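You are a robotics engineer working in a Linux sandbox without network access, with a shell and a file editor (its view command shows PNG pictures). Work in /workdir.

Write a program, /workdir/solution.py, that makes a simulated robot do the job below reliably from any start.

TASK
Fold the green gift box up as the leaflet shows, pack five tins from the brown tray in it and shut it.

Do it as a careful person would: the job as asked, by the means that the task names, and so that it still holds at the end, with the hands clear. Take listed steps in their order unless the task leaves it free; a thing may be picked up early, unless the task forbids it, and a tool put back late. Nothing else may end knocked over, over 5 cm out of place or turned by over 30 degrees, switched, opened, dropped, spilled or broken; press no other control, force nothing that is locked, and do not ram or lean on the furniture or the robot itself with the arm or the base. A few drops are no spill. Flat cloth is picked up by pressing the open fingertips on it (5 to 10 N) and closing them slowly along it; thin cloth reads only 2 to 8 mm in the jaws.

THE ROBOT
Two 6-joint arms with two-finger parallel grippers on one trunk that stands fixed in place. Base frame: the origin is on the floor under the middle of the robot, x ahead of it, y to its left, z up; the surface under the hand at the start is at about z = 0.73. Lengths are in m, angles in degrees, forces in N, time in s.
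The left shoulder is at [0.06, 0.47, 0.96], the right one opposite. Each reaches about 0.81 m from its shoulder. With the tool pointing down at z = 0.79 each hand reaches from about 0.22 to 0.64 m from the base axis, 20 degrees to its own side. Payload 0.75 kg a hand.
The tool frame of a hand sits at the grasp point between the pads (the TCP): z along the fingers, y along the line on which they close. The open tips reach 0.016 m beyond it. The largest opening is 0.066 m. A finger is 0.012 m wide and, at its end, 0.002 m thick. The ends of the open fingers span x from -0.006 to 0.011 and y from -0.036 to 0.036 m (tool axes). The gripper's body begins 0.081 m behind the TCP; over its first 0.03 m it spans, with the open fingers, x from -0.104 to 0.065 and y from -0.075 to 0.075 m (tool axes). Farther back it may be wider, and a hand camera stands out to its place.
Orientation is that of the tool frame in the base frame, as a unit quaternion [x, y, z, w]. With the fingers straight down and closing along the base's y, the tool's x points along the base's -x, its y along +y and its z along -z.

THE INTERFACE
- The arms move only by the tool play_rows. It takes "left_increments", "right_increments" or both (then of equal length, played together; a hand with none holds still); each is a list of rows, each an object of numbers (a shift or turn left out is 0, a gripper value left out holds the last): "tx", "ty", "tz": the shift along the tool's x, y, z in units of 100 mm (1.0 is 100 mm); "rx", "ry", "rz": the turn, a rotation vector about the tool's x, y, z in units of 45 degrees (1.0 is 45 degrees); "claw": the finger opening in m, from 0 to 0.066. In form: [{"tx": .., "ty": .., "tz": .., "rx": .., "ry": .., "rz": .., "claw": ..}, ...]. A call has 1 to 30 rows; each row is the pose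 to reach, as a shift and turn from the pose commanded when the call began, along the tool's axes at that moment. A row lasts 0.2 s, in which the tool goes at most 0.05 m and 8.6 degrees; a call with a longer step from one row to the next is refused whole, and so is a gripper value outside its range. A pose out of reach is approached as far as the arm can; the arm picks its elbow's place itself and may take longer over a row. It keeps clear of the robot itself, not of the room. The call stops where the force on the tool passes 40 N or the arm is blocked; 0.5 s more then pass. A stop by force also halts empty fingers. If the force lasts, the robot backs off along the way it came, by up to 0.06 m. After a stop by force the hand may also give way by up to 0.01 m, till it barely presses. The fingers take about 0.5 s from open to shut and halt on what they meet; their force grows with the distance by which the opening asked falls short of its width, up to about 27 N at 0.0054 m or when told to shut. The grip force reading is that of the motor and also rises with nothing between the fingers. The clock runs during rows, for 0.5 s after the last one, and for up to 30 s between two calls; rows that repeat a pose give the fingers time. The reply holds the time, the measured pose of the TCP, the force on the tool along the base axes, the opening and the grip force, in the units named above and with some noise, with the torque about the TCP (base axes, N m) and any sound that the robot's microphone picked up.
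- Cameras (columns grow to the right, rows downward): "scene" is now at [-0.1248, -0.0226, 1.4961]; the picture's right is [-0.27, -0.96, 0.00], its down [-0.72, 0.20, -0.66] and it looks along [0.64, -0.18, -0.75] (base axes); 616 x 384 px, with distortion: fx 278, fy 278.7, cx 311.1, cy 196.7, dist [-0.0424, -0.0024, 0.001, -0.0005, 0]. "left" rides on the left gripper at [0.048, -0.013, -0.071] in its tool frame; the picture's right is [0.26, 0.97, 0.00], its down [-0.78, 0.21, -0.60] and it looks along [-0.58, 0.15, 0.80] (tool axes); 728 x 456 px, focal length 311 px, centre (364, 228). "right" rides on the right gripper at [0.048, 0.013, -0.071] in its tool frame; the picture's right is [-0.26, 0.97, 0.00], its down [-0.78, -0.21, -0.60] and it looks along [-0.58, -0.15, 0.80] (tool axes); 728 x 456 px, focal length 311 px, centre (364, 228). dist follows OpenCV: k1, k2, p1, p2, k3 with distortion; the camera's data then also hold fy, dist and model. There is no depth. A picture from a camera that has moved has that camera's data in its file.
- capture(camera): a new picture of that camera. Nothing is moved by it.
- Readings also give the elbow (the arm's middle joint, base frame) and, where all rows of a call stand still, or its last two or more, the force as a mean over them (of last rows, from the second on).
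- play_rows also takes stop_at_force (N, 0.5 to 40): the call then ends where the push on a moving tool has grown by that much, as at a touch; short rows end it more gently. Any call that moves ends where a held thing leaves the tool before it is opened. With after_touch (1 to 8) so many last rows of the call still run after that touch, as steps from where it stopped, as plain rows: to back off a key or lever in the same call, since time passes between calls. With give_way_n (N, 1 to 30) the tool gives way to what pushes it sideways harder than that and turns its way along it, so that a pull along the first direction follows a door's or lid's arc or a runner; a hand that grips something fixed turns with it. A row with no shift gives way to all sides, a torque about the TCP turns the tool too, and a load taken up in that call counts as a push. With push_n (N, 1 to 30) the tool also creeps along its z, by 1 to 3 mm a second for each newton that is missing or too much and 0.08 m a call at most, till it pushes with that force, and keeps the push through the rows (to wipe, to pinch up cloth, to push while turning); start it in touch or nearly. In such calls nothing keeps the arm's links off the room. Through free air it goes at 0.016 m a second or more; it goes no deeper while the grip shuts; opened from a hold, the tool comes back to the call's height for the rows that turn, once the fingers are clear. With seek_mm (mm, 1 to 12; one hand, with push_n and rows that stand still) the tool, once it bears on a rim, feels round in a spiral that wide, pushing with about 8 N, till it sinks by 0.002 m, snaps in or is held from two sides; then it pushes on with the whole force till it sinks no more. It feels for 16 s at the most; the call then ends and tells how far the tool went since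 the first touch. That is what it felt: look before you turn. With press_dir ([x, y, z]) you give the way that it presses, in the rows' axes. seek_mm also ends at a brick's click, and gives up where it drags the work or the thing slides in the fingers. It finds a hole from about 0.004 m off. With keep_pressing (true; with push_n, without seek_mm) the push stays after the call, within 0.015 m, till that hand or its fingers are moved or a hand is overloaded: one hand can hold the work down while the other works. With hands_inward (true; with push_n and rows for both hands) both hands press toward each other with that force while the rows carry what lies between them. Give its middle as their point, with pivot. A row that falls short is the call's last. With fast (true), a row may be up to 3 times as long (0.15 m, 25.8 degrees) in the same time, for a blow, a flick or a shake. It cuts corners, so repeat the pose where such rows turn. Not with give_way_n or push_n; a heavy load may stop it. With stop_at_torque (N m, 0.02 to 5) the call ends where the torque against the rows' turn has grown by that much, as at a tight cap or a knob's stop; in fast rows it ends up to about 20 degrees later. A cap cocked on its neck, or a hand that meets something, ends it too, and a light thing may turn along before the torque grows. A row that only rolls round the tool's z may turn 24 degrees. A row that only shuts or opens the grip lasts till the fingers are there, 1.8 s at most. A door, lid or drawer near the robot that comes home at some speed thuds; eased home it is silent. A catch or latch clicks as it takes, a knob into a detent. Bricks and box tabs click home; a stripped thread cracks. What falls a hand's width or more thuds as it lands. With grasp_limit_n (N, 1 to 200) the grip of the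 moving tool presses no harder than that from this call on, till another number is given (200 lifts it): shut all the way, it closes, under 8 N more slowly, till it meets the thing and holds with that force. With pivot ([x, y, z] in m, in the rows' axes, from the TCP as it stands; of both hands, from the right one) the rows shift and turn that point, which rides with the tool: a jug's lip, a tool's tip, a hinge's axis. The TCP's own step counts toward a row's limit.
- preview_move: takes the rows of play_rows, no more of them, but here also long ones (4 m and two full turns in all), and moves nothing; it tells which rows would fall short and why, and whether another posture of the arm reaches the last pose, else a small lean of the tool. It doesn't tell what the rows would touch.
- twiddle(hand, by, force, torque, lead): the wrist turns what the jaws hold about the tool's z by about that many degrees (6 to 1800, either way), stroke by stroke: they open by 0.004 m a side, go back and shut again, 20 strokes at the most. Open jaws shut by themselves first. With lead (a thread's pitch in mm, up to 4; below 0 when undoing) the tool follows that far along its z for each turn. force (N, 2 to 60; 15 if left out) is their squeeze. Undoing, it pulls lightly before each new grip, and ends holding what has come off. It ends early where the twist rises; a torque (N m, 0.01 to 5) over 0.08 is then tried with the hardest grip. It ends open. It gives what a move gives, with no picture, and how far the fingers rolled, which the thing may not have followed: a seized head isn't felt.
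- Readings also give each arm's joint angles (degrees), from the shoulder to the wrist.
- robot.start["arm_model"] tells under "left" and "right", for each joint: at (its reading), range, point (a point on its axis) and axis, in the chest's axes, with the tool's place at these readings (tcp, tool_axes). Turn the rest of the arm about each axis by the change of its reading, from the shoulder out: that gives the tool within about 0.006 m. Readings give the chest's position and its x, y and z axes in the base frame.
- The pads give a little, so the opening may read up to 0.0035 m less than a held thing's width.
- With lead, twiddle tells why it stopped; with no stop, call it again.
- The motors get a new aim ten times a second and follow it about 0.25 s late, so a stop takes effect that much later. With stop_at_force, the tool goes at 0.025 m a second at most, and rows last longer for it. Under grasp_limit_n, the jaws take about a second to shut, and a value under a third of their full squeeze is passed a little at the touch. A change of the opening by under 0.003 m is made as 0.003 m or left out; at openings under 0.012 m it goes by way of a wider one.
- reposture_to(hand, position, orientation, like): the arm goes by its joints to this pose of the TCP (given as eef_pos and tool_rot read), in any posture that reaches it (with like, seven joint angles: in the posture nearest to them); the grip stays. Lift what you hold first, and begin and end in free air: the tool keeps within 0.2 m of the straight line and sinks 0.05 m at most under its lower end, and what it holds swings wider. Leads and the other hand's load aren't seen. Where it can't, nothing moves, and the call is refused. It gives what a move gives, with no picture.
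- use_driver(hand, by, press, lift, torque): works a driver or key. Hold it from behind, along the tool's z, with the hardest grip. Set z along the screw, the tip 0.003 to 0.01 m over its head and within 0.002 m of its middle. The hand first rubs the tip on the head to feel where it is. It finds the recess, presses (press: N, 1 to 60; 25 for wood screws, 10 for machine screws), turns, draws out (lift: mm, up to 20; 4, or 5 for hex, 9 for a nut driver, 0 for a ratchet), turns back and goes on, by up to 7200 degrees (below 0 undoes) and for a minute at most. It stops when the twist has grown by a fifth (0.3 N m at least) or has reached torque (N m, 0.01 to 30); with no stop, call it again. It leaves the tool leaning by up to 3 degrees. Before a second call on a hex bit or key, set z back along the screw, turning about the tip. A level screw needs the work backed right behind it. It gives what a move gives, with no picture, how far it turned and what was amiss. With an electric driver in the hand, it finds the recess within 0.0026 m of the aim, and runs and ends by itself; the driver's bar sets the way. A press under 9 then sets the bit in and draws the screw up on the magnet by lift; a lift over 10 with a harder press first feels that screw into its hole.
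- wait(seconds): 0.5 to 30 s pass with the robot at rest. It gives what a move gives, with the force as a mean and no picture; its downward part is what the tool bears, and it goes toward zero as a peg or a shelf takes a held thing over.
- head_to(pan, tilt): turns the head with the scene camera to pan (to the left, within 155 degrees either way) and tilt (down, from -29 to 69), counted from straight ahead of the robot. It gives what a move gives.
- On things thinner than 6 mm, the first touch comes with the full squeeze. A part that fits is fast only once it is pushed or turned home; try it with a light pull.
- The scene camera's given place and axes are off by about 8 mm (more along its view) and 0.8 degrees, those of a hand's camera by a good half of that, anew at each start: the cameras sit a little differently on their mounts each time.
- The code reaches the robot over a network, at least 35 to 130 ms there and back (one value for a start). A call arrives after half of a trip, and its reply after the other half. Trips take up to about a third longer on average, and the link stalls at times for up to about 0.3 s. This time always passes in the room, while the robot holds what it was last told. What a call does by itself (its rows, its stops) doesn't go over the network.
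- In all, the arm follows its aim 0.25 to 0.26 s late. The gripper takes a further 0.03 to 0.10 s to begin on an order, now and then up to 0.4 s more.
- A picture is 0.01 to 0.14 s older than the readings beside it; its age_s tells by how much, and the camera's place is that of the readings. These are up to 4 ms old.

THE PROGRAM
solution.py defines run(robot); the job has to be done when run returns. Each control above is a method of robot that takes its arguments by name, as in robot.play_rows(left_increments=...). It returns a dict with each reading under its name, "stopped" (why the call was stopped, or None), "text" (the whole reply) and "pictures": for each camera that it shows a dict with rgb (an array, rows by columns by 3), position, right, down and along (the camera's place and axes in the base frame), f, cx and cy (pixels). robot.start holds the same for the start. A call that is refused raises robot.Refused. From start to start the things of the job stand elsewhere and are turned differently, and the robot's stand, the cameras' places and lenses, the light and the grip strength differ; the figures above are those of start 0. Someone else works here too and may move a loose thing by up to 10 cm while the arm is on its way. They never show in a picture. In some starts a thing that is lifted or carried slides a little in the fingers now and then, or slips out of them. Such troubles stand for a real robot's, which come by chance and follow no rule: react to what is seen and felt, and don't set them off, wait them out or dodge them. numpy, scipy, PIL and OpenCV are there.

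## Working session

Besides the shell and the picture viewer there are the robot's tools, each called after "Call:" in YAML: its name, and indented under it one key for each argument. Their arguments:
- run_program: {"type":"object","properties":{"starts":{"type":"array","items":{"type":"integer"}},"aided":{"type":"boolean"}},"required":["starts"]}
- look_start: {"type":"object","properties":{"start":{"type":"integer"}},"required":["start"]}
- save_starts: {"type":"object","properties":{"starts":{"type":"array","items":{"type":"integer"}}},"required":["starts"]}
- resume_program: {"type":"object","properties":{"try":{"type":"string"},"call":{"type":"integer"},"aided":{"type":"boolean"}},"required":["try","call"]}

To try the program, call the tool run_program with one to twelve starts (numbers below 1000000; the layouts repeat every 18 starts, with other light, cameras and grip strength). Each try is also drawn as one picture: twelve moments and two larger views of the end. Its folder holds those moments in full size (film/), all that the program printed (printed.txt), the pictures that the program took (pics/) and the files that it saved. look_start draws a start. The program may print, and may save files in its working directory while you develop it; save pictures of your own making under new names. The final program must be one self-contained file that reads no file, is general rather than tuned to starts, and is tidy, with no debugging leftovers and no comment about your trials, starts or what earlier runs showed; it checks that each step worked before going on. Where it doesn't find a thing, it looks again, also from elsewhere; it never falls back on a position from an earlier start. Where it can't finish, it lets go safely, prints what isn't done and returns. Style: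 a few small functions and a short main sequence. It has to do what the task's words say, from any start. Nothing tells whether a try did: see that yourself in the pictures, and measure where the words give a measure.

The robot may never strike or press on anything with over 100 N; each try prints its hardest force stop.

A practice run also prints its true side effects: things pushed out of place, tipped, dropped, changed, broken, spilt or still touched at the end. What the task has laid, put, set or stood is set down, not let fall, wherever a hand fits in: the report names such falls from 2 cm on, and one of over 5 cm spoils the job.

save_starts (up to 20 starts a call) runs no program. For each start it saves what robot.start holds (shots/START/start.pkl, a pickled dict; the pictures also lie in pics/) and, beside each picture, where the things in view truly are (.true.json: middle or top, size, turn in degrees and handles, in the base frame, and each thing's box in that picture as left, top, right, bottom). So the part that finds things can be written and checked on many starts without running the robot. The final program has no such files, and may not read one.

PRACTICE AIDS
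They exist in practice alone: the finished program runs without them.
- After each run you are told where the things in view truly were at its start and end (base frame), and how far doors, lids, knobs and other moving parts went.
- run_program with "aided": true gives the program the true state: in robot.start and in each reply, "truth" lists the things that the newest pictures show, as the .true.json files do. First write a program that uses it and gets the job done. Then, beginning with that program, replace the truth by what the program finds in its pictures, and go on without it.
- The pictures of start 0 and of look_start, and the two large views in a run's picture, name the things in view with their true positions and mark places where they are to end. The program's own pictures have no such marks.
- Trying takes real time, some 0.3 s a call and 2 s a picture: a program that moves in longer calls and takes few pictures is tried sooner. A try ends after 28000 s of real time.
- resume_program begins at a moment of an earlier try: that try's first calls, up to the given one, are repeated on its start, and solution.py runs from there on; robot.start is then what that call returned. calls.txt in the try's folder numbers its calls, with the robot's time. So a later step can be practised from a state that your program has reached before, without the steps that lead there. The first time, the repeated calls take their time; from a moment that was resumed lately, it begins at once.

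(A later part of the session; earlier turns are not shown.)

```bash
cd /workdir && cat src/b_vision.py src/d_room.py
```

```text
# ---------------------------------------------------------------- pictures

class View:
    """A picture with its camera."""

    def __init__(self, picture):
        self.rgb = cv2.GaussianBlur(np.asarray(picture["rgb"], np.float32), (0, 0), 0.8)
        self.pose = shift(*np.multiply(picture["position"], 1000))
        self.pose[:3, :3] = Rotation.from_matrix(np.c_[picture["right"], picture["down"], picture["along"]]).as_matrix()
        self.focal = np.array([picture["f"], picture.get("fy", picture["f"])])
        self.centre = np.array([picture["cx"], picture["cy"]]) - 0.5
        self.dist = np.array(picture.get("dist", np.zeros(5)), float)
        r, g, b = self.rgb.transpose(2, 0, 1)
        self.green = np.min([(g - r) / (g + r + 12) / 0.13 - 0.3, (g - b) / (g + b + 12) / 0.04 + 0.3, g / 20 - 1], 0).clip(0, 1)
        self.red = np.clip((r - 1.5 * g + 0.5 * b - 22) / 16, 0, 1)
        # For or against card at each pixel; a dark hand or a red tin may hide it.
        self.vote = self.green - (1 - self.green) * np.clip((r - 70) / 30, 0, 1) * (1 - cv2.dilate(self.red, None, iterations=2))
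        self.card = self.vote[::2, ::2].copy()

    def project(self, points, pose=None):
        local = apply(inv(self.pose if pose is None else pose), points)
        flat = np.clip(local[..., :2] / np.maximum(local[..., 2:], 1), -1.5, 1.5)
        square = (flat**2).sum(-1, keepdims=True)
        k1, k2, p1, p2, k3 = self.dist
        radial = 1 + square * (k1 + square * (k2 + square * k3)) + 2 * (flat @ [p2, p1])[..., None]
        return (flat * radial + square * [p2, p1]) * self.focal + self.centre

    def hide(self, outline):
        """Leaves out what lies within the outline."""
        for image in (self.rgb, self.green, self.vote):
            cv2.fillPoly(image, [self.project(outline).round().astype(np.int32)], 0)
        self.card = self.vote[::2, ::2].copy()

    def sample(self, image, pixels):
        return map_coordinates(image, [pixels[..., 1], pixels[..., 0]], order=1, cval=np.nan)

    def from_above(self, image, xs, ys, z):
        """The image as a map of the level plane at height z; rows go with x and columns with y."""
        pixels = self.project(np.stack(np.meshgrid(xs, ys, [z], indexing="ij"), -1)[:, :, 0]).astype(np.float32)
        return cv2.remap(image.astype(np.float32), pixels[..., 0], pixels[..., 1], cv2.INTER_LINEAR)

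    def find_edges(self, points, along, reach, pose=None, dark=False):
        """Looks across the given edges for the border of the green card, or of a dark finger.

        The card lies to the right of the way along. Gives which were found, their pixels and their normals.
        """
        pixels = self.project(points, pose)
        normals = (self.project(points + along * 0.1, pose) - pixels)[:, ::-1] * [-1, 1]
        normals /= norm(normals, axis=1, keepdims=True) + 1e-12
        offsets = np.arange(-reach - 3, reach + 3.1, 0.5)
        lines = pixels[:, None] + normals[:, None] * offsets[:, None]
        r, g, green = (self.sample(image, lines) for image in (self.rgb[..., 0], self.rgb[..., 1], self.green))
        if dark:
            rise, fits = np.gradient(g, axis=1), g[:, 10:] > 1.3 * g[:, :-10]
        else:
            rise = np.gradient(r - g, axis=1)
            fits = (green[:, :-10] > 0.6) & (green[:, 10:] < 0.35) & (r[:, 10:] > 1.2 * r[:, :-10])
        rise = np.nan_to_num(rise).clip(0)
        score = rise[:, 5:-5] * fits * np.exp(-0.5 * (offsets[5:-5] / reach) ** 2)
        weights = rise**2 * (abs(offsets - offsets[5:-5][score.argmax(1), None]) < 2.6) + 1e-12
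        offset = weights @ offsets / weights.sum(1) + 0.2
        return score.max(1) > 0.5, pixels + normals * offset[:, None], normals


def fit(model, guess, spread, reaches, start=None):
    """Adjusts parameters until the model's edges lie on those in the pictures.

    model(parameters) lists (view, camera pose, edge points, edge directions, dark).
    Gives the parameters and, for each entry of that list, which points were found close by.
    """
    guess, spread = np.asarray(guess, float), np.asarray(spread, float)
    x = np.zeros(len(guess)) if start is None else (start - guess) / spread

    def misses(x):
        return [((view.project(points, pose) - pixels) * normals).sum(1)
                for (view, pose, points, _, _), (_, pixels, normals) in zip(model(guess + x * spread), found)]

    for reach in reaches:
        found = [view.find_edges(points, along() if callable(along) else along, reach, pose, dark)
                 for view, pose, points, along, dark in model(guess + x * spread)]
        seen = np.concatenate([each[0] for each in found])
        miss = np.concatenate(misses(x))[seen]
        slopes = np.array([(np.concatenate(misses(x + 1e-3 * e))[seen] - miss) / 1e-3 for e in np.eye(len(x))])
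        step = np.zeros(len(x))
        for scale in reach * np.array([1, 0.5, 0.3, 0.2, 0.2, 0.2]):
            weighted = slopes / (1 + ((miss + step @ slopes) / scale) ** 2) / max(1, reach / 4) ** 2
            step = -np.linalg.solve(weighted @ slopes.T + np.eye(len(x)), weighted @ miss + x)
        x = x + step
    return guess + x * spread, [each[0] & (abs(miss) < 1.2) for each, miss in zip(found, misses(x))]


def edge_points(corners, gap=4.0, closed=True):
    """Points along the longer sides of a polygon, with the sides' directions."""
    corners = np.asarray(corners, float)
    points, along = [np.zeros((0, 3))], [np.zeros((0, 3))]
    for a, b in list(zip(corners, np.roll(corners, -1, 0)))[:None if closed else -1]:
        length = norm(b - a)
        if length > 9:
            points.append(a + np.linspace(2.5, length - 2.5, int(length / gap))[:, None] * (b - a) / length)
            along.append(np.tile((b - a) / length, (len(points[-1]), 1)))
    return np.vstack(points), np.vstack(along)


def join(parts):
    return tuple(np.vstack(each) for each in zip(*parts))


def mirrored(half):
    return half + [(-u, v) for u, v in half[::-1]]


# The flat blank, from the middle of its bottom: u across it, v towards the lid.
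CARD = 3.0
OUTLINE = mirrored([(30, -196), (31, -199), (64, -199), (65, -196), (80.4, -196), (83.3, -148.5), (89, -148),
                    (124, -148), (134, -128), (134, -89), (136, -89), (136, 89), (134, 89), (134, 125), (124, 145),
                    (90, 145), (82.9, 146.3), (99.1, 154.8), (112.4, 171.9), (123.5, 193.2), (123.5, 290.8),
                    (82.8, 306.7), (82.3, 314), (76.8, 314), (65.2, 355.2)])
SLOTS = [[(u, -83), (u + 36, -83), (u + 36, -87.3), (u, -87.3)] for u in (30, -66)]
BLANK_EDGES = join(edge_points([(u, v, CARD) for u, v in polygon]) for polygon in (OUTLINE, *SLOTS))
FINGER = np.array([(-19.4, 36.9, -40), (-5, 32.85, 0), (5, 32.85, 0), (5, 35, 0), (11, 48.1, -30)])
FINGER_EDGES = join(edge_points(corners, 1.5, closed=False) for corners in (FINGER[::-1], FINGER * [1, -1, 1]))


def on_table(x, y, yaw):
    """The pose, or poses, of something that lies on the table."""
    c, s = np.cos(yaw * DEG), np.sin(yaw * DEG)
    cells = np.broadcast_arrays(c, -s, 0, x, s, c, 0, y, 0, 0, 1, TABLE, 0, 0, 0, 1)
    return np.stack(cells, -1).reshape(*np.shape(yaw), 4, 4)


def search_blank(view):
    """Rough x, y and yaw of the flat blank, and the share of it that shows."""
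    cell = 5.0
    xs, ys = np.arange(-250, 1050, cell), np.arange(-800, 1000, cell)
    chart = view.from_above(view.vote, xs, ys, TABLE + CARD)
    best = (0, None)
    for yaw in range(-180, 180, 3):
        corners = apply(turn(z=yaw), [(u, v, 0) for u, v in OUTLINE])[:, 1::-1] / cell + 80
        shape = cv2.fillPoly(np.zeros((161, 161), np.float32), [corners.round().astype(np.int32)], 1)
        scores = cv2.matchTemplate(chart, 2 * shape - cv2.dilate(shape, np.ones((9, 9))), cv2.TM_CCORR) / shape.sum()
        i, j = np.unravel_index(scores.argmax(), scores.shape)
        best = max(best, (scores[i, j], (xs[i + 80], ys[j + 80], yaw)), key=lambda each: each[0])
    return best[::-1]


def find_blank(rig):
    """Finds the blank with the head's camera; the first time, that camera's errors too."""
    view = rig.look()
    place, share = search_blank(view)
    if share < 0.5:
        return None

    def model(x):
        return [(view, inv(on_table(*x[:3])) @ view.pose @ nudge(x[3:]), *BLANK_EDGES, False)]

    spread = np.full(6, 0.001) if rig.head_errors.any() else (5, 5, 10, 0.6, 0.6, 0.6)
    x, _ = fit(model, np.r_[place, np.zeros(6)], (50, 50, 20, *spread), (10, 6, 4, 3, 3, 3))
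    rig.head_errors += x[3:]
    return x[:3]


def calibrate(arm, shots, place):
    """Fits the arm's errors to its pictures of the blank and of its own open fingers."""
    fingers = View({**shots[0][2], "rgb": np.mean([view.rgb for _, view, _ in shots], 0)})

    def tips(x):
        return [(fingers, arm.camera_mount(np.r_[np.zeros(20), x]), *FINGER_EDGES, True)]

    def model(errors):
        mount = arm.camera_mount(errors)
        return tips(errors[20:]) + [(view, inv(on_table(*place)) @ arm.pose(q, errors) @ mount, *BLANK_EDGES, False)
                                    for q, view, _ in shots]

    mount, _ = fit(tips, np.zeros(6), ARM_SPREAD[20:], (70, 70, 50, 30, 20, 10, 5))
    arm.errors, found = fit(model, np.zeros(len(ARM_SPREAD)), ARM_SPREAD, (60, 50, 35, 20, 12, 6, 4, 3),
                            np.r_[np.zeros(20), mount])
    return [int(each.sum()) for each in found]


# ---------------------------------------------------------------- the room

def gap_to_block(points, frame, low, high):
    local = apply(inv(frame), points)
    outside = np.maximum(low - local, local - high)
    return norm(outside.clip(0), axis=-1) + outside.max(-1).clip(None, 0)


def grid(*axes):
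    return np.stack(np.meshgrid(*axes, indexing="ij"), -1).reshape(-1, len(axes))


def find_rim(view, mask, rim, guess, span):
    """The place on the table at which the mask holds just inside a rim and not outside it, and how well."""
    place, span, even = np.array(guess, float), np.array(span, float), np.linspace(-1, 1, 31)
    for inset in (20, 8):
        places = place + grid(even, even, even) * span
        inner, outer = (np.nan_to_num(view.sample(mask, view.project(apply(on_table(*places.T), rim(each))))).mean(1)
                        for each in (inset, -inset))
        order = np.argsort(outer - inner)[:20]
        place = places[order][abs(places[order, 2] - places[order[0], 2]) < 20].mean(0)
        span = np.array([30, 40, 15])
    return on_table(*place), (inner - outer).max()


def leaflet_rim(inset):
    corners = [(0, y * (210 - inset), z) for y, z in ((1, 200), (1, inset), (-1, inset), (-1, 200))]
    return apply(turn(y=27), edge_points(corners, 20, closed=False)[0])


def tray_rim(inset):
    corners = [(x * (67.5 - inset), y * (105 - inset), 14) for x, y in ((1, 1), (1, -1), (-1, -1), (-1, 1))]
    return edge_points(corners, 15)[0]


class Room:
    """What hands and box have to keep clear of: the robot's plate, the leaflet, the tray and other low things."""

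    CELL = 4.0
    XS, YS = np.arange(100, 900, CELL), np.arange(-700, 900, CELL)

    def __init__(self, view, box):
        around = view.project(apply(box.pose(), BLANK_EDGES[0] * [1.15, 1.08, 0]))
        wood = np.log(8 + np.array([view.sample(view.rgb[..., i], around) for i in range(3)]))
        wood = np.median(wood[:, wood[0] > np.nanmax(wood[0]) - 0.5], 1)
        r, g, b = (np.log(8 + view.rgb) - wood).transpose(2, 0, 1)
        white = np.clip((b - r) / 0.15, 0, 1) * (g > -0.6) * (1 - view.green)
        foot, self.leaflet_seen = find_rim(view, white, leaflet_rim, (620, 150, 0), (220, 400, 40))
        self.leaflet = foot @ turn(y=27)
        red = np.argwhere(view.from_above(r - g, self.XS[:140], self.YS, TABLE + 30) > 0.6)
        middle = np.median(red, 0) * self.CELL + [self.XS[0], self.YS[0]] if len(red) else (400, -200)
        self.tray, self.tray_seen = find_rim(view, np.clip(-g / 0.7, 0, 1) * (r > g), tray_rim, (*middle, 0), (50, 50, 90))
        things = (view.from_above(r - b, self.XS, self.YS, TABLE + 20) > 0.5).astype(np.uint8)
        things = cv2.morphologyEx(things, cv2.MORPH_OPEN, np.ones((5, 5)))
        self.free = cv2.distanceTransform(1 - things, cv2.DIST_L2, 5) * self.CELL

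    def gap(self, points, bias=0.0):
        cells = np.rint((points[..., :2] - [self.XS[0], self.YS[0]]) / self.CELL).astype(int)
        cells = cells.clip(0, np.array(self.free.shape) - 1)
        return np.min([np.maximum(self.free[cells[..., 0], cells[..., 1]] - 2, points[..., 2] - TABLE - 33),
                       gap_to_block(points + bias, np.eye(4), (-400, -700, 795), (181, 700, 845)),
                       gap_to_block(points, self.tray, (-68, -105, -50), (68, 105, 33)),
                       gap_to_block(points, self.leaflet, (0, -213, -50), (80, 213, 300))], 0)


# ---------------------------------------------------------------- planning

# Balls that fill a hand, the first its fingers: middle and radius.
BALLS = np.array([(0, 0, -24, 11), (0, 0, -60, 20), (-6, -63, -109, 16), (-6, 63, -109, 16), (-6, -35, -112, 19),
                  (-6, 35, -112, 19), (-4, 0, -135, 34), (-50, 0, -128, 22), (-84, 0, -126, 28), (45, 0, -98, 22),
                  (0, 0, -175, 34)])
ROOMY = 10.0


def balls(arm, q, poses):
    """Middles and radii of the balls that fill hand and forearm."""
    out, up = 59.55 * np.cos(q[..., 1]) + 300 * np.sin(q[..., 1]), 300 * np.cos(q[..., 1]) - 59.55 * np.sin(q[..., 1])
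    elbow = np.stack([out * np.cos(q[..., 0]), out * np.sin(q[..., 0]), up], -1)[..., None, :] + arm.shoulder[:3, 3]
    forearm = elbow + np.linspace(0, 1, 6)[:, None] * (apply(poses, [(0, 0, -216)]) - elbow)
    return np.concatenate([apply(poses, BALLS[:, :3]), forearm], -2), np.r_[BALLS[:, 3], np.full(6, 36)]


def filled(arm, path):
    """The same with the fingers, along a path of joint angles."""
    poses = np.array([arm.pose(q) for q in path])
    middles, radii = balls(arm, np.array(path), poses)
    fingers = apply(poses, [(0, side * (arm.width / 2 + up / 5), -up) for side in (1, -1) for up in (8, 45)])
    return np.concatenate([middles, fingers], 1), np.r_[radii, 8, 18, 8, 18]


def gap_to_other(rig, arm, points):
    other = rig.other(arm)
    middles, radii = filled(other, [other.q])
    return (norm(points[..., None, :] - middles[0], axis=-1) - radii).min(-1)


def leeway(rig, arm, poses, alone=True):
    """How much room arm and hand have along each series of poses, for both ways of bending the wrist.

    Counts mm of clearance or reach and degrees to a joint's limit or to a straight wrist alike.
    Gives the first joint angles too.
    """
    q, slack = arm.postures(poses)
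    q = np.unwrap(q, axis=-2)
    middles, radii = balls(arm, q[0], poses)
    gap = np.minimum(rig.room.gap(middles, arm.bias()), middles[..., 2] - TABLE + ROOMY)
    gap[..., 0] = np.inf
    gap = gap if alone else np.minimum(gap, gap_to_other(rig, arm, middles) - 8)
    clear = np.minimum((gap - radii).min(-1), slack - 5)
    limit = np.minimum(q - LIMITS[0], LIMITS[1] - q).min(-1) / DEG - 12
    bend = q[..., 4] * np.exp(1j * q[..., 3]) / DEG
    straight = abs(np.linspace(bend[..., :-1], bend[..., 1:], 7)).min((0, -1)) - 13
    return np.minimum(np.minimum(limit, clear).min(-1), straight), q[..., 0, :]


def room_for(rig, arm, ways, alone=True):
    return leeway(rig, arm, rig.box.pose() @ np.array(list(ways.values())), alone)[0].max()


def choose(rig, arm, ways):
    """Of several ways, each a list of poses on the box, the first of the roomiest, and the joints that begin it."""
    room, first = leeway(rig, arm, rig.box.pose() @ np.array(list(ways.values())), alone=False)
    score = room.clip(None, 2 * ROOMY) + room.clip(None, ROOMY) * 3 - np.linspace(0, 8, len(ways))
    best = np.unravel_index((score - 2 * abs(first - arm.q).max(-1)).argmax(), score.shape)
    if room[best] < -6:
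        raise Failed(f"the {arm.name} hand has no room")
    return list(ways)[best[1]], first[best]


def sparing(rig, arm, holds, ways):
    """Those of the arm's holds that leave the other hand room for one of its ways."""
    rooms, middles = [], []
    for each, series in ((arm, holds), (rig.other(arm), ways)):
        poses = rig.box.pose() @ np.array(list(series.values()))
        rooms.append(leeway(rig, each, poses)[0].max(0))
        places, radii = balls(each, each.postures(poses)[0][0], poses)
        middles.append(places)
    gaps = norm(middles[0][:, -1, None, None, :, None] - middles[1][:, :, None], axis=-1) - radii - radii[:, None]
    room = np.minimum(np.minimum(gaps.min((2, 3, 4)) - 8, rooms[1]).max(1), rooms[0])
    return {hold: holds[hold] for hold, each in zip(holds, room) if each >= min(room.max() - 2, ROOMY)}


def best_place(rig, tasks, holds):
    """The nearest place for the box at which each task, an arm and its ways, has room; None if it has already.

    A hand has to be able to slide the box there by one of the holds.
    """
    def rooms_at(places, arm, ways):
        return leeway(rig, arm, on_table(*places.T)[:, None, None] @ np.array(list(ways.values())))[0]

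    def room_at(places):
        return np.min([rooms_at(places, *task).max((0, 2)) for task in tasks], 0)

    def room_to(places):
        return np.max([np.minimum(rooms_at(here[None], arm, holds), rooms_at(places, arm, holds)) for arm in rig.arms], (0, 1, 3))

    here = rig.box.place()
    room = min(room_at(here[None])[0], here[0] - 290, rig.room.gap(rig.box.points()).min() + 2)
    if room > 0.4 * ROOMY:
        return None
    outline = apply(inv(rig.box.pose()), rig.box.points())
    turns = np.linspace(-1, 1, 7) if rig.box.standing() else [0]
    best = np.array([395, 200, 0 if rig.box.standing() else here[2]])
    for span, count in (((68, 150, 30), 9), ((12, 27, 7.5), 7)):
        places = best + grid(*[np.linspace(-1, 1, count)] * 2, turns) * span
        clear = np.min([rig.room.gap(apply(on_table(*(places + share * (here - places)).T), outline)).min(1) + share * 16
                        for share in (0, 0.5)], 0) - 6
        places, clear = places[clear >= min(0, clear.max())], clear[clear >= min(0, clear.max())]
        rooms = np.min([room_at(places), 3 * room_to(places) + 12, clear], 0)
        index = (rooms.clip(None, 1.8 * ROOMY) - norm((places - here) * [1, 1, 3], axis=1) / 40).argmax()
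        best = places[index]
    return best if rooms[index] > room + 3 else None


def path_clearance(rig, arm, path):
    """The least gap at each point of a path of joint angles, to room, table, box and the other arm."""
    middles, radii = filled(arm, path)
    gaps = (rig.room.gap(middles, arm.bias()), rig.box.gap(middles), middles[..., 2] - TABLE,
            gap_to_other(rig, arm, middles))
    return (np.min(gaps, 0) - radii).min(1)


def travel(rig, arm, pose, near=None, claw=None):
    """Takes the hand through free air to the pose, by way of higher places if something is in the way."""
    goal = arm.solve(pose, near)
    if goal is None:
        raise Failed(f"the {arm.name} hand cannot reach {pose[:3, 3].round()}")
    enough = min(25, path_clearance(rig, arm, [arm.q, goal]).min() - 2)
    best = (-np.inf, None)
    for lift, aside in ((0, 0), (8, 0), (18, 0), (15, 20), (32, 0), (30, 45), (15, -20)):
        change = np.array([aside * arm.side, -lift, 0, 0, 0, 0]) * DEG
        stops = [arm.q, arm.q + change, goal + change, goal] if lift else [arm.q, goal]
        path = np.vstack([arm.joint_path(a, b) for a, b in zip(stops, stops[1:])])
        best = max(best, (path_clearance(rig, arm, path).min(), stops), key=lambda each: each[0])
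        if best[0] >= enough:
            break
    for stop in best[1][1:]:
        rig.swing(arm, stop, claw)


def parked(arm):
    return hand(330, 560 * arm.side, 1020, -30 * arm.side)


def is_parked(arm):
    return steps(arm.pose(), parked(arm), 40, 15) == 1


def park(rig, arm):
    if not is_parked(arm):
        travel(rig, arm, parked(arm), claw=66)
```

```bash
cd /workdir && cat src/g_tins.py src/h_setup.py dev/harness.py dev/all.py tmp/t20.py tmp/ed.py sm.sh
```

```text
# ---------------------------------------------------------------- the tins

TIN_RADIUS, TIN_HEIGHT = 21.0, 25.0
SPOTS = np.array([(31, 44, CARD), (-31, 44, CARD), (0, 2, CARD), (31, -40, CARD), (-31, -40, CARD)])
CIRCLE = np.array([(np.cos(angle), np.sin(angle), 0) for angle in np.arange(0, 360, 15) * DEG])
OPEN_FINGERS = np.array([(x, side * (27 + 0.44 * up), -up) for side in (1, -1) for up in (0, 7, 14, 28, 42)
                         for x in (-5 - 0.36 * up, 0, 5 + 0.2 * up)])


def in_box(rig, points):
    return abs(apply(inv(rig.box.pose()), points)[..., :2]).max(-1) < 80


def tin_colour(view):
    """Red; from close by also dark red in the shade, and the pale violet in which a lid mirrors the light."""
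    r, g, b = view.rgb.transpose(2, 0, 1)
    shaded, mirroring = (r - 3 * g - 8) / 8, np.minimum((r - 85) / 20, np.minimum(b - g + 5, r - g + 9) / 5)
    return view.red if view.pose[2, 3] > TABLE + 400 else np.max([view.red, shaded, mirroring], 0).clip(0, 1)


def find_tins(rig, view, middle, span, step):
    """The middles of the feet of the standing tins that the view shows around a place, the clearest first."""
    colour = tin_colour(view)
    feet = grid(*[np.arange(each - reach, each + reach + 1, step) for each, reach in zip(middle, span)], [TABLE])
    on_tray = (abs(apply(inv(rig.room.tray), feet)[:, :2]) < (70, 108)).all(1)
    feet[:, 2] += np.where(in_box(rig, feet), CARD, 6 * on_tray)

    def redness(radius, height):
        points = feet[:, None] + radius * CIRCLE + np.multiply.outer(height, (0, 0, 1))
        return np.nan_to_num(view.sample(colour, view.project(points))).mean(1)

    pixel = norm(view.pose[:3, 3] - feet.mean(0)) / view.focal[0]
    inner, outer = TIN_RADIUS - 0.8 * pixel - 0.7, TIN_RADIUS + 2 * pixel + 0.7
    outline = TIN_HEIGHT * ((feet - view.pose[:3, 3]) @ CIRCLE.T > 0)
    scores = (redness(inner, TIN_HEIGHT) + redness(inner, outline.clip(8))) / 2 - 0.7 * redness(outer, outline)
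    scores += 0.25 * (feet[:, 2] > TABLE)
    tins = []
    while scores.max() > 0.5:
        far = norm(feet - feet[scores.argmax()], axis=1)
        tins.append(np.average(feet, 0, (scores - scores.max() + 0.1).clip(0) * (far < 12)))
        scores[far < 36] = 0
    return np.reshape(tins, (-1, 3))


def look_for_tins(rig):
    """All five tins, on the box. The head turns if they do not all show."""
    for aside in (0, -20, 20):
        turn_head(rig, aside)
        tins = find_tins(rig, survey(rig), (420, 0), (240, 520), 4)
        if len(tins) >= 5:
            return apply(inv(rig.box.pose()), tins[:5])
    raise Failed("not all five tins are to be seen")


def astride(foot, yaw, lean, height=0.0):
    return shift(*foot) @ shift(z=19 + height) @ turn(z=yaw) @ turn(y=180 + lean) @ shift(z=7)


def tin_yaws(rig, foot, lean, others):
    """The yaws at which the open hand fits around a tin, between the other tins and the walls, with the room there."""
    yaws = np.arange(0, 360, 15)
    poses = np.array([astride(foot, yaw, lean) for yaw in yaws])
    points, radii = apply(poses, np.vstack([OPEN_FINGERS, BALLS[1:, :3]])), np.r_[0 * OPEN_FINGERS[:, 0], BALLS[1:, 3] * 1.4 - 8]
    beside = norm(points[..., None, :2] - others[:, :2], axis=-1).min(-1) - TIN_RADIUS
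    gaps = np.minimum(np.maximum(beside, points[..., 2] - foot[2] - TIN_HEIGHT), rig.box.gap(apply(rig.box.pose(), points)))
    return dict(zip(yaws.tolist(), (gaps - radii).min(1)))


def carry_ways(rig, tin, spot, others):
    """Ways to take a tin and set it down, with the hand leaning alike throughout."""
    rooms = {}
    for lean in (0, -15, 15, -27, 27, -36, -44):
        takes, puts = (tin_yaws(rig, foot, lean, others) for foot in (tin, spot))
        rooms.update({(first, last, lean): min(takes[first], puts[last])
                      for first, last in product(list(takes)[::2], puts) if np.cos((last - first) * DEG) > 0})
    ways, enough = {}, min(4, np.percentile(list(rooms.values()), 90))
    for first, last, lean in (way for way in rooms if rooms[way] >= enough):
        taken, up, over = astride(tin, first, lean), astride(tin, first, lean, 60), astride(spot, last, lean, 63)
        ways[first, last, lean] = [taken @ shift(z=-75), taken, up, blend(up, over, 0.5), over, astride(spot, last, lean)]
    return ways


def free_spot(packed):
    """The next of the planned places, or else the one farthest from the tins in the box."""
    spots = np.vstack([SPOTS, grid(*[np.linspace(-44, 44, 12)] * 2, [CARD])])
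    gaps = norm(spots[:, None, :2] - packed[:, :2], axis=-1).min(1, initial=99)
    return spots[np.where((gaps > 47) & (np.arange(len(spots)) < len(SPOTS)), 999, gaps).argmax()]


def sight_tin(rig, arm, tin):
    """Makes sure with the hand's camera that the tin is still there, and refines its place."""
    seen = apply(inv(rig.box.pose()), find_tins(rig, rig.look(arm), apply(rig.box.pose(), tin)[:2], (24, 24), 1.5))
    print('.   tin', tin, seen[:1] - tin)
    if not len(seen) or norm(seen[0] - tin) > 17:
        raise Failed("the tin is no longer there")
    return (seen[0] + tin) / 2


def take_tin(rig, arm, tin, yaw, lean):
    """Grips the tin, unless a finger comes to stand on something."""
    tin = sight_tin(rig, arm, tin)
    above, around = (rig.box.pose() @ astride(tin, yaw, lean, height) for height in (24, 0))
    rig.move(arm, above, claw=62, pace=18)
    rig.settle(arm, above, within=3)
    sight_tin(rig, arm, tin)
    rig.move(arm, around, free=False)
    rig.settle(arm, around, within=2.5)
    if arm.pose()[2, 3] > around[2, 3] + 9:
        raise Failed("the fingers do not get down beside the tin")
    rig.move(arm, around, claw=0, free=False)
    tell(rig, arm, 'tin')
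    if abs(arm.width - 2 * TIN_RADIUS + 1.5) > 2.5:
        raise Failed("the tin is not between the fingers")


def put_tin(rig, arm, spot, yaw, lean):
    """Carries the tin over the box, makes sure of the box's place and sets the tin down."""
    lead(rig, arm, astride(spot, yaw, lean, 63), pace=22, free=False)
    survey(rig)
    lead(rig, arm, astride(spot, yaw, lean, 63), astride(spot, yaw, lean, 32), pace=15, free=False)
    rig.settle(arm, rig.box.pose() @ astride(spot, yaw, lean, 32), within=3)
    lead(rig, arm, astride(spot, yaw, lean, 4), free=False)
    lead(rig, arm, *[astride(spot, yaw, lean)] * 2, press=3)
    tell(rig, arm, 'put')


def move_tin(rig, arm, tin, spot, first, last, lean):
    """Takes a tin to its spot in the box; one that cannot be set down there goes back to where it stood."""
    take_tin(rig, arm, tin, first, lean)
    taken = arm.pose(arm.goal)
    try:
        rig.move(arm, shift(z=60) @ taken, pace=15, free=False)
        put_tin(rig, arm, spot, last, lean)
    except Failed:
        if arm.width > 20 and arm.squeeze > 3:
            rise = shift(z=taken[2, 3] + 63 - arm.pose()[2, 3])
            withdraw(rig, arm, rise @ arm.pose(), shift(z=63) @ taken, shift(z=10) @ taken, taken)
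        raise


def pack_tins(rig):
    tried = []
    for _ in range(14):
        for arm in rig.arms:
            park(rig, arm)
        tins = look_for_tins(rig)
        packed = abs(tins[:, :2]).max(1) < 62
        print('. tins', tins[:, :2].round().tolist())
        if packed.all():
            return
        index, spot = (norm(tins, axis=1) + 1e4 * packed).argmin(), free_spot(tins[packed])
        ways = carry_ways(rig, tins[index], spot, np.delete(tins, index, 0))
        ways = {way: ways[way] for way in ways if way[0] not in tried[1:]} or ways
        arm = max(rig.arms, key=lambda arm: min(6, room_for(rig, arm, ways)) - arm.side)
        if room_for(rig, arm, ways) < 2 and make_room(rig, (rig.right, {way[1:]: ways[way][-2:] for way in ways})):
            continue
        way = reach_for(rig, arm, ways)
        tried.append(way[0])
        with attempt():
            move_tin(rig, arm, tins[index], spot, *way)
            tried.clear()
        withdraw(rig, arm, arm.pose(), claw=max(arm.width, 51))
        let_go(rig, arm, TABLE + 110 - arm.pose()[2, 3])
    raise Failed("not all tins are in the box")
# ---------------------------------------------------------------- getting ready

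def learn_arm(rig, arm, place):
    """Looks at the blank from several postures and learns the arm's errors from that."""
    shots = []
    for v, yaw, lean_x, lean_y, height in ((60, 10, 0, 5, 250), (0, 60, -20, 30, 150), (120, 110, 15, 20, 200),
                                           (-60, 150, 20, 35, 170), (-90, 90, 0, 45, 130), (-40, 40, 20, 10, 140),
                                           (200, -10, -15, -15, 170), (220, -60, 0, -5, 220), (0, -20, 0, 30, 190)):
        for extra in range(0, 50, 5):
            target = apply(on_table(*place), (0, v if arm.side > 0 else v / 3 - 80, 0))
            pose = hand(*target, -yaw * arm.side, lean_x, (lean_y + extra) * arm.side)
            pose = pose @ shift(z=height / pose[2, 2])
            pose[0, 3] = np.clip(pose[0, 3], 290, 400)
            if arm.solve(shift(10, -10 * arm.side) @ pose) is not None:
                rig.swing(arm, arm.solve(pose), claw=66)
                rig.wait(0.5)
                picture = rig.robot.capture(camera=arm.name)["pictures"][arm.name]
                shots.append((arm.q, View(picture), picture))
                break
    return calibrate(arm, shots, place)




def turn_head(rig, aside=0):
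    if rig.aside != aside:
        rig.robot.head_to(pan=12 + aside, tilt=52)
        rig.aside = aside
        rig.wait(0.5)


def look_for_blank(rig):
    for aside in (0, 20, -20, 45, -45):
        turn_head(rig, aside)
        place = find_blank(rig)
        if place is not None:
            return place
    raise Failed("the flat box is not to be seen")


def get_ready(rig):
    """Finds the blank and what stands around it, and learns the errors of arms and cameras."""
    for arm in rig.arms:
        rig.swing(arm, arm.solve(parked(arm)))
    place = look_for_blank(rig)
    for arm in rig.arms:
        for _ in range(3):
            found = learn_arm(rig, arm, place)
            print(arm.name, found, abs(arm.errors / ARM_SPREAD).max().round(1))
            rig.swing(arm, arm.solve(parked(arm)))
            before, place = place, look_for_blank(rig)
            if norm(place - before) < 3 and sum(found[1:]) > 300:
                break
            arm.errors *= 0
        else:
            raise Failed(f"the {arm.name} hand's camera does not find the flat box")
    rig.box = Box(place)
    rig.room = Room(rig.look(), rig.box)


# ---------------------------------------------------------------- the job

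def raise_sides(rig):
    for name in sorted(SIDES, key=lambda name: -room_for(rig, rig.left, bend_ways(rig.box, name))):
        raise_panel(rig, name, 77, 137, 25)


def raise_wings(rig):
    for name in ("far wing", "near wing"):
        raise_panel(rig, name, 86, 160, 25)


def raise_flap(rig):
    raise_panel(rig, "flap", 72, 137, 25)


STEPS = [(get_ready, "finding the box"), (raise_sides, "raising the sides"), (fold_ears, "turning the ears in"),
         (fold_front, "locking the front wall"), (raise_wings, "raising the lid's wings"),
         (raise_flap, "raising the lid's flap"), (raise_back, "raising the back wall"),
         (pack_tins, "packing the tins"), (shut_lid, "shutting the lid")]


def carry_out(rig, step):
    """Tries the step up to four times, with a fresh look at the box after each setback."""
    for _ in range(4):
        try:
            if rig.box:
                look_over(rig)
            step(rig)
            return True
        except (Failed, rig.robot.Refused) as why:
            print("Setback:", why)
            stand_back(rig)
    return False


def run(robot):
    rig = Rig(robot)
    for number, (step, _) in enumerate(STEPS):
        if not carry_out(rig, step):
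            print("Not done:", ", ".join(name for _, name in STEPS[number:]))
            return
    print("The box is folded, packed and shut.")
import pickle as _pk, base64 as _b64, traceback as _tb
np.set_printoptions(suppress=True,linewidth=200,precision=1)
class Spy:
    def __init__(s,r): s.r=r; s.n=0; s.start=r.start; s.Refused=r.Refused; s.truth={}; s.both={}; s.pics=[]; s.tag=''; s.trace=[]
    def __getattr__(s,k):
        f=getattr(s.r,k)
        def g(**kw):
            r=f(**kw); s.n+=1
            if 'time' in r: s.t=r['time']
            if s.n-G.get('since',0)>G.get('budget',380): raise RuntimeError('step too long')
            for line in r['text'].split('\n'):
                if any(w in line.lower() for w in('sound','heard','click','thud','short')): print('   !!',s.n,line[:200])
                if 'out of reach' in line and G.get('strict',0): raise RuntimeError(line)
            if k=='capture':
                s.truth={t['name'].replace('green gift box','').strip() or 'box':t for t in r.get('truth') or []}
                s.both.update(s.truth); c=kw['camera']; p=r['pictures'][c]; name=f'v{s.n:04d}_{c}_{s.tag}'
                cv2.imwrite(name+'.jpg',np.asarray(p['rgb'])[...,::-1],[1,95])
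                rig=G.get('rig'); arm={'left':rig.left,'right':rig.right}.get(c)
                v=View({**p,'rgb':np.zeros((4,4,3))})
                s.pics.append((name,{a:b for a,b in p.items() if a!='rgb'},arm.pose()@arm.camera_mount() if arm else v.pose@nudge(rig.head_errors),r.get('truth'),[(a.pose(),a.width) for a in rig.arms],dict(rig.box.state) if rig.box else None,G.pop('ask',None)))
            return r
        return g
G={}
def mark(name,**extra):
    rig=G['rig']; G.update(extra,since=rig.robot.n)
    st=dict(arms=[a.__dict__ for a in rig.arms],rig={k:_enc(v) for k,v in rig.__dict__.items() if k not in('robot','left','right','arms','reply')},G={k:(('obj',type(v).__name__,{a:b for a,b in v.__dict__.items() if b is not rig}) if type(v).__name__ in('Box','Room') else v) for k,v in G.items() if k!='rig'},n=rig.robot.n)
    _pk.dump(st,open(f'state_{name}.pkl','wb')); print('MARK',name,'call',rig.robot.n,'t',getattr(rig.robot,'t',0))
def snap(tag,*cams):
    rig=G['rig']; rig.robot.tag=tag; T={}
    for c in cams or ('scene',): rig.robot.capture(camera=c); T.update(rig.robot.truth)
    rig.robot.tag=''
    ab=lambda k:''.join(w[0] for w in k.split()).upper()
    print(rig.robot.n,tag,T.get('box',{}).get('centre'),T.get('box',{}).get('yaw'),T.get('box',{}).get('tilt'),' '.join(f"{ab(k)}={t['now']:.0f}" for k,t in sorted(T.items()) if abs(t.get('now',0))>0.5))
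    return T
def where(arm,B,tag=''):
    p=inv(B)@arm.pose(); e=between(arm.nominal(arm.q),arm.aim)
    print('   ',tag,arm.name,p[:3,3],'z',np.round(p[:3,2]*100),'w',round(arm.width,1),'F',G['rig'].reply[arm.name+'_contact_force'],'grip',G['rig'].reply[arm.name+'_finger_force'],'q',(arm.q/DEG).round().astype(int)[3:],'dq',(arm.q-arm.goal)/DEG)
_play=Rig.play
def _traced(self,arm,path,claws=None,free=True,**o):
    try: _play(self,arm,path,claws,free,**o)
    finally:
        r=self.reply; self.robot.trace.append(dict(n=self.robot.n,arm=arm.name,q=arm.q,aimq=arm.solve_nominal(arm.aim,arm.q),goal=arm.goal,way=arm.way,free=free,F=r[arm.name+'_contact_force'],T=r[arm.name+'_torque'],stopped=r['stopped'],pose=arm.pose(),w=arm.width))
Rig.play=_traced
def run(robot):
    spy=Spy(robot); rig=G['rig']=Rig(spy)
    if STATE:
        st=_pk.loads(_b64.b64decode(STATE))
        for a,d in zip(rig.arms,st['arms']): a.__dict__.update(d)
        rig.__dict__.update({k:_dec(v) for k,v in st['rig'].items()}); spy.n=st['n']; rig.reply=robot.start
        for k,v in st['G'].items():
            if isinstance(v,tuple) and len(v)==3 and isinstance(v[0],str) and v[0]=='obj':
                o=object.__new__(globals()[v[1]]); o.__dict__.update(v[2]); v=o
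            G[k]=v
    try: experiment(rig)
    except Exception: print('EXC',' > '.join(f'{f.name}:{f.lineno}' for f in _tb.extract_tb(__import__('sys').exc_info()[2])),_tb.format_exc().strip().split('\n')[-1])
    _pk.dump(spy.pics,open('pics.pkl','wb'))
    _pk.dump(spy.trace,open('trace.pkl','wb'))
    print(' '*2500+'.')
TN={'front':'front wall','rim':'wall top','lining':'inner wall','back':'back wall','lid':'lid','flap':'lid flap'}
for _a,_b in(('near','left'),('far','right')):
    for _n in('side','front ear','back ear'): TN[f'{_a} {_n}']=f'{_b} {_n}'
    TN[f'{_a} wing']=f'{_b} lid wing'
def report(box,n=None,T=None):
    T=G['rig'].robot.truth if T is None else T
    print('      est',np.array([box.state[k] for k in('x','y','yaw')]),' '.join(f"{k}={box.state[k]:.0f}/{T.get(TN[k],{}).get('now',np.nan):.0f}"+(f'({n[k]})' if n else '') for k in TN if abs(box.state[k])>0.5 or abs(T.get(TN[k],{}).get('now',0))>1),sum(n.values()) if n else '')
def see(tag,box,loose=(),cams=('right',),slid=4):
    rig=G['rig']; rig.robot.tag=tag; T={}; V=[]
    for c in cams: V.append(rig.look({'left':rig.left,'right':rig.right}.get(c))); T.update(rig.robot.truth)
    rig.robot.tag=''; n=box.measure(V,loose,slid); print(rig.robot.n,tag,end=''); report(box,n,T); return T


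def _enc(v): return ('obj',type(v).__name__,v.__dict__) if type(v).__name__ in('Box','Room') else v
def _dec(v):
    if isinstance(v,tuple) and len(v)==3 and isinstance(v[0],str) and v[0]=='obj':
        o=object.__new__(globals()[v[1]]); o.__dict__.update(v[2]); return o
    return v
def tell(rig,arm,tag,grip=None):
    P=inv(rig.box.pose()@(grip.crease@shift(z=-1.5) if grip else np.eye(4)))@arm.pose(); tips=apply(P,[(0,arm.width/2,0),(0,-arm.width/2,0)])
    tips=tips[np.argsort(tips[:,0])][:,::2] if grip else tips
    ang=''
    if not grip: tips=np.r_[tips[np.argmax(tips[:,1])],(inv(rig.box.pose())[:3,:3]@between(arm.pose(arm.goal),arm.pose())[:3])].round().astype(int)
    if tag in G.get('snaps',()):
        rig.robot.tag=tag; rig.robot.capture(camera=arm.name); rig.robot.tag=''; T=rig.robot.truth
        ang=' '.join(f"{''.join(w[0] for w in k.split()) if ' ' in k else k}={T[TN[k]]['now']:.0f}" for k in TN if TN[k] in T and abs(T[TN[k]]['now']-rig.box.state[k])>3)
    if tag[:4]=='bear' and not G.get('verbose'): return
    if tag[:2]=='f[' and not G.get('verbose'): return
    if tag=='curl' and not ang: return
    if tag=='curl': print('            ',ang); return
    print(f".  {rig.robot.n} {tag:6}",np.round(tips,1).tolist(),'w',round(arm.width,1),'g',rig.reply[arm.name+'_finger_force'],'F',np.round(rig.reply[arm.name+'_contact_force']).astype(int),ang)
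_survey=survey
def survey(rig,arm=None,slid=6.0):
    loose=dict(rig.box.loose); G['ask']=(loose,slid); rig.robot.tag='s'; rig.robot.both={}; r=_survey(rig,arm,slid); rig.robot.tag=''; T=rig.robot.both; box=rig.box
    b=T.get('box'); e=b and box.place()-[b['centre'][0]*1000,b['centre'][1]*1000,b['yaw']]
    if b: e=e-G.setdefault('off',e)
    ang=' '.join(f"{k}={box.state[k]:.0f}/{T.get(TN[k],{}).get('now',np.nan):.0f}" for k in TN if k in loose or abs(box.state[k]-T.get(TN[k],{}).get('now',box.state[k]))>5)
    odd=max(rig.misses)>1.5 or (b and abs(e).max()>2.5)
    print(('' if ang or odd else '.')+f' {rig.robot.n} see',box.place().round(),*(('err',e,'mis',np.array(rig.misses)) if odd else ()),ang)
    return r
_choose=choose
def choose(rig,arm,ways):
    way,q=_choose(rig,arm,ways); print('. choose',arm.name,list(ways).index(way),way if isinstance(way,tuple) else '','room',leeway(rig,arm,rig.box.pose()@np.array(ways[way]))[0].max().round(),(q/DEG).round()[3:]); return way,q
_slide=slide_box
def slide_box(rig,place):
    print('SLIDE',rig.box.place(),'->',place); return _slide(rig,place)
import contextlib as _cl
@_cl.contextmanager
def attempt():
    try: yield
    except Failed as e: print('ATTEMPT FAILED',G['rig'].robot.n,e)
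_stand=stand_back
def stand_back(rig):
    snap('back','left','right','scene'); _stand(rig)
def experiment(rig):
    for i,(step,name) in enumerate(STEPS):
        if i<G.get('next',0): continue
        if not carry_out(rig,step): print('NOT DONE',name); break
        mark(step.__name__.split('_')[1],next=i+1)
    snap('end')
exec(open('/workdir/dev/lib.py').read())
ims=[]
for run,n in (('060_start3',845),('060_start9',669),('060_start12',715),('060_start17',856),('060_start17',823),('060_start1/',707),('060_start1/',741)):
    P=pics(run.rstrip('/')) if not run.endswith('/') else None
    if P is None:
        g=glob.glob; glob.glob=lambda p:[f'/workdir/runs/{run}']; P=pics(run); glob.glob=g
    p=P[n]; v=p['load'](); b=mkbox(p['state']); b.locked=LOCKED
    if run.endswith('/'): b=mkbox(P[698 if n==707 else 732]['state']); b.locked=LOCKED
    b.state.update(back=89,lid=89); b.measure([v],10); m1=b.mismatch([v]); s1=b.slope('lid')
    out=[]
    for lid in (84,80,76):
        c=mkbox(b.state); c.locked={**LOCKED,'lid':0,'back':0}; c.state['lid']=lid; c.measure([v],6); out.append(round(c.mismatch([v]),1))
    c=mkbox(b.state); c.locked=LOCKED; c.loose={'back':(10,90),'lid':(0,90)}; c.measure([v],10)
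    print(run,n,round(m1,2),round(s1),out,'loose',round(c.mismatch([v]),2),round(c.state['back']),round(c.state['lid']))
    im=overlay(v,b); x,y=(v.project(apply(b.pose(),[(0,0,25)]))[0]*728/616).astype(int); card=cv2.cvtColor(cv2.resize(((v.card+1)*127).astype(np.uint8),(728,456)),8)
    ims.append(cv2.resize(np.vstack([im[y-70:y+70,x-70:x+70],card[y-70:y+70,x-70:x+70]]),None,fx=1.9,fy=1.9))
cv2.imwrite('/workdir/tmp/a.jpg',np.hstack(ims))
def sub(f,a,b):
    f=f if '/' in f else __import__('glob').glob(f'/workdir/src/{f}_*.py')[0]
    s=open(f).read(); assert s.count(a)==1,(f,a,s.count(a)); open(f,'w').write(s.replace(a,b))
def fn(name,new):
    "replace a top-level function"
    import glob,re
    for f in glob.glob('/workdir/src/*.py'):
        s=open(f).read(); m=re.search(r'^def '+name+r'\(.*?(?=\n\n\n|\n*\Z)',s,re.S|re.M)
        if m: open(f,'w').write(s[:m.start()]+new.strip('\n')+s[m.end():]); return
    raise KeyError(name)
#!/bin/bash
# one-line-per-event summary of a run number
for d in $(ls -d /workdir/runs/$(printf %03d $1)_*); do echo "== ${d##*/} $(grep -E '^MARK' $d/printed.txt | awk '{printf "%s:%s ", $2, $4}')"; grep -E 'Setback|EXC|ATTEMPT|NOT DONE|Not done|!!|shut\?|^[0-9]+ end' $d/printed.txt | sed 's/; the commanded pose.*//; s/hand out of reach, approached as far as the arm can//; s/(the readings are.*//' | cut -c1-170 | head -${2:-7}; done; date
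```

```bash
cd /workdir && ls runs/060_start17 | grep -v '^v0' ; ls runs/060_start17/film; ls runs/060_start17 | grep '^v08'; tail -40 runs/060_start17/printed.txt | cut -c1-200
```

```text
calls.txt
film
film.png
pics
pics.pkl
printed.txt
solution.py
state_back.pkl
state_ears.pkl
state_flap.pkl
state_front.pkl
state_lid.pkl
state_ready.pkl
state_sides.pkl
state_tins.pkl
state_wings.pkl
trace.pkl
00_0s.png
01_440s.png
02_718s.png
03_955s.png
04_1075s.png
05_1145s.png
06_1221s.png
07_1305s.png
08_1348s.png
09_1450s.png
10_1473s.png
11_1546s.png
v0802_right_s.jpg
v0803_scene_s.jpg
v0812_left_back.jpg
v0813_right_back.jpg
v0814_scene_back.jpg
v0822_scene_.jpg
v0823_scene_s.jpg
v0825_right_s.jpg
v0826_scene_s.jpg
v0835_right_s.jpg
v0836_scene_s.jpg
v0845_left_back.jpg
v0846_right_back.jpg
v0847_scene_back.jpg
v0855_scene_.jpg
v0856_scene_end.jpg
 788 see [327.  35. -15.] err [4.4 2.2 0.9] mis [0.6] near wing=101/89
. tins [[-34.0, 45.0], [-27.0, -38.0], [33.0, 47.0], [32.0, -38.0], [0.0, 0.0]]
MARK tins call 788 t 1347.0
 789 see [327.  35. -15.] err [4.2 2.2 1. ] mis [0.6] near wing=101/89
. choose right 1 (35, -87, 105, -35, 50) room 15.0 [ 43.  37. -76.]
 792 see [326.  34. -15.] err [3.3 1.5 0.8] mis [2.5] far back ear=93/84
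. choose left 2 (-30, 90, 22) room 20.0 [-26.  59. -68.]
.  799 l      [-32, -30, 123, 3, 4, -6] w 10.5 g 0.0 F [-5  9  3] 
.  799 lid    [48, -88, 55, 3, -3, -1] w 20.3 g 0.1 F [ 0  0 14] 
.  801 l      [-21, -48, 93, 4, 5, -5] w 10.5 g 0.0 F [-4  8  3] 
.  801 lid    [47, -115, 70, 2, 1, 0] w 20.7 g 0.0 F [ 6  7 -6] 
 803 see [326.  33. -15.] err [ 2.8  0.4 -0.2] mis [6.8] lid=75/73
.  804 lid    [48, -81, 69, 4, -4, -4] w 20.3 g 0.0 F [-6 -7  3] 
.  805 l      [-31, -53, 74, 4, 5, -3] w 10.5 g 0.0 F [-5 10  4] 
.  805 lid    [48, -81, 69, 3, -3, -4] w 20.3 g 0.0 F [-6 -6  3] 
.  807 l      [-31, -56, 62, 4, 5, -3] w 10.5 g 0.0 F [-4  8  3] 
.  807 lid    [46, -125, 153, 1, -1, -3] w 20.7 g 0.2 F [ 1  2 -5] 
.  809 lid    [-33, -56, 49, 2, 6, -6] w 10.5 g 0.3 F [ 2 -4 14] 
814 back [0.328, 0.038, 0.731] -14.0 0 BW=88 FW=89 IW=91 LLW=89 LS=90 L=94 LF=86 RLW=92 RS=90 WT=88
  shut? 1.5625 179.38990227176825
 823 see [324.  36. -14.] back=90/nan lid=87/nan
. choose right 1 (35, -87, 105, -35, 50) room 15.0 [ 43.  37. -77.]
 826 see [326.  36. -13.] lining=96/91 lid=85/94 flap=81/86
. choose left 2 (-30, 90, 22) room 20.0 [ -22.   47. -121.]
.  832 l      [-33, -33, 124, 3, 2, -5] w 10.1 g 0.0 F [ 6 -9 -4] 
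.  832 lid    [46, -87, 55, 1, -3, -1] w 19.9 g 0.0 F [ 0 -1 13] 
.  834 l      [-33, -51, 93, 3, 1, -5] w 10.1 g 0.0 F [-4  8  1] 
.  834 lid    [48, -115, 70, 3, 2, 0] w 20.3 g 0.1 F [ 6  6 -6] 
 836 see [327.  37. -14.] err [ 3.5  0.3 -0.1] mis [1.1] lining=96/91 back=93/88 lid=78/93
.  837 lid    [48, -79, 72, 4, -2, -1] w 20.3 g 0.1 F [-7 -6  3] 
.  838 l      [-21, -59, 76, 4, 2, -2] w 10.1 g 0.0 F [-6  8  3] 
.  838 lid    [48, -79, 72, 4, -1, -1] w 20.3 g 0.1 F [-6 -6  2] 
.  840 l      [-22, -62, 61, 3, 2, -4] w 10.1 g 0.0 F [-4  7  3] 
.  840 lid    [46, -125, 154, 2, -1, -1] w 20.3 g 0.1 F [ 2  1 -6] 
.  842 lid    [-34, -61, 49, 1, 3, -6] w 10.1 g 0.1 F [ 1  0 14] 
847 back [0.328, 0.039, 0.731] -14.0 0 BW=88 FW=89 IW=91 LLW=89 LS=90 L=94 LF=86 RLW=92 RS=90 WT=88
  shut? 1.3888888888888888 179.22679188306773
MARK lid call 855 t 1545.2
856 end None None None 
                                                                                                                                                                                                        
```

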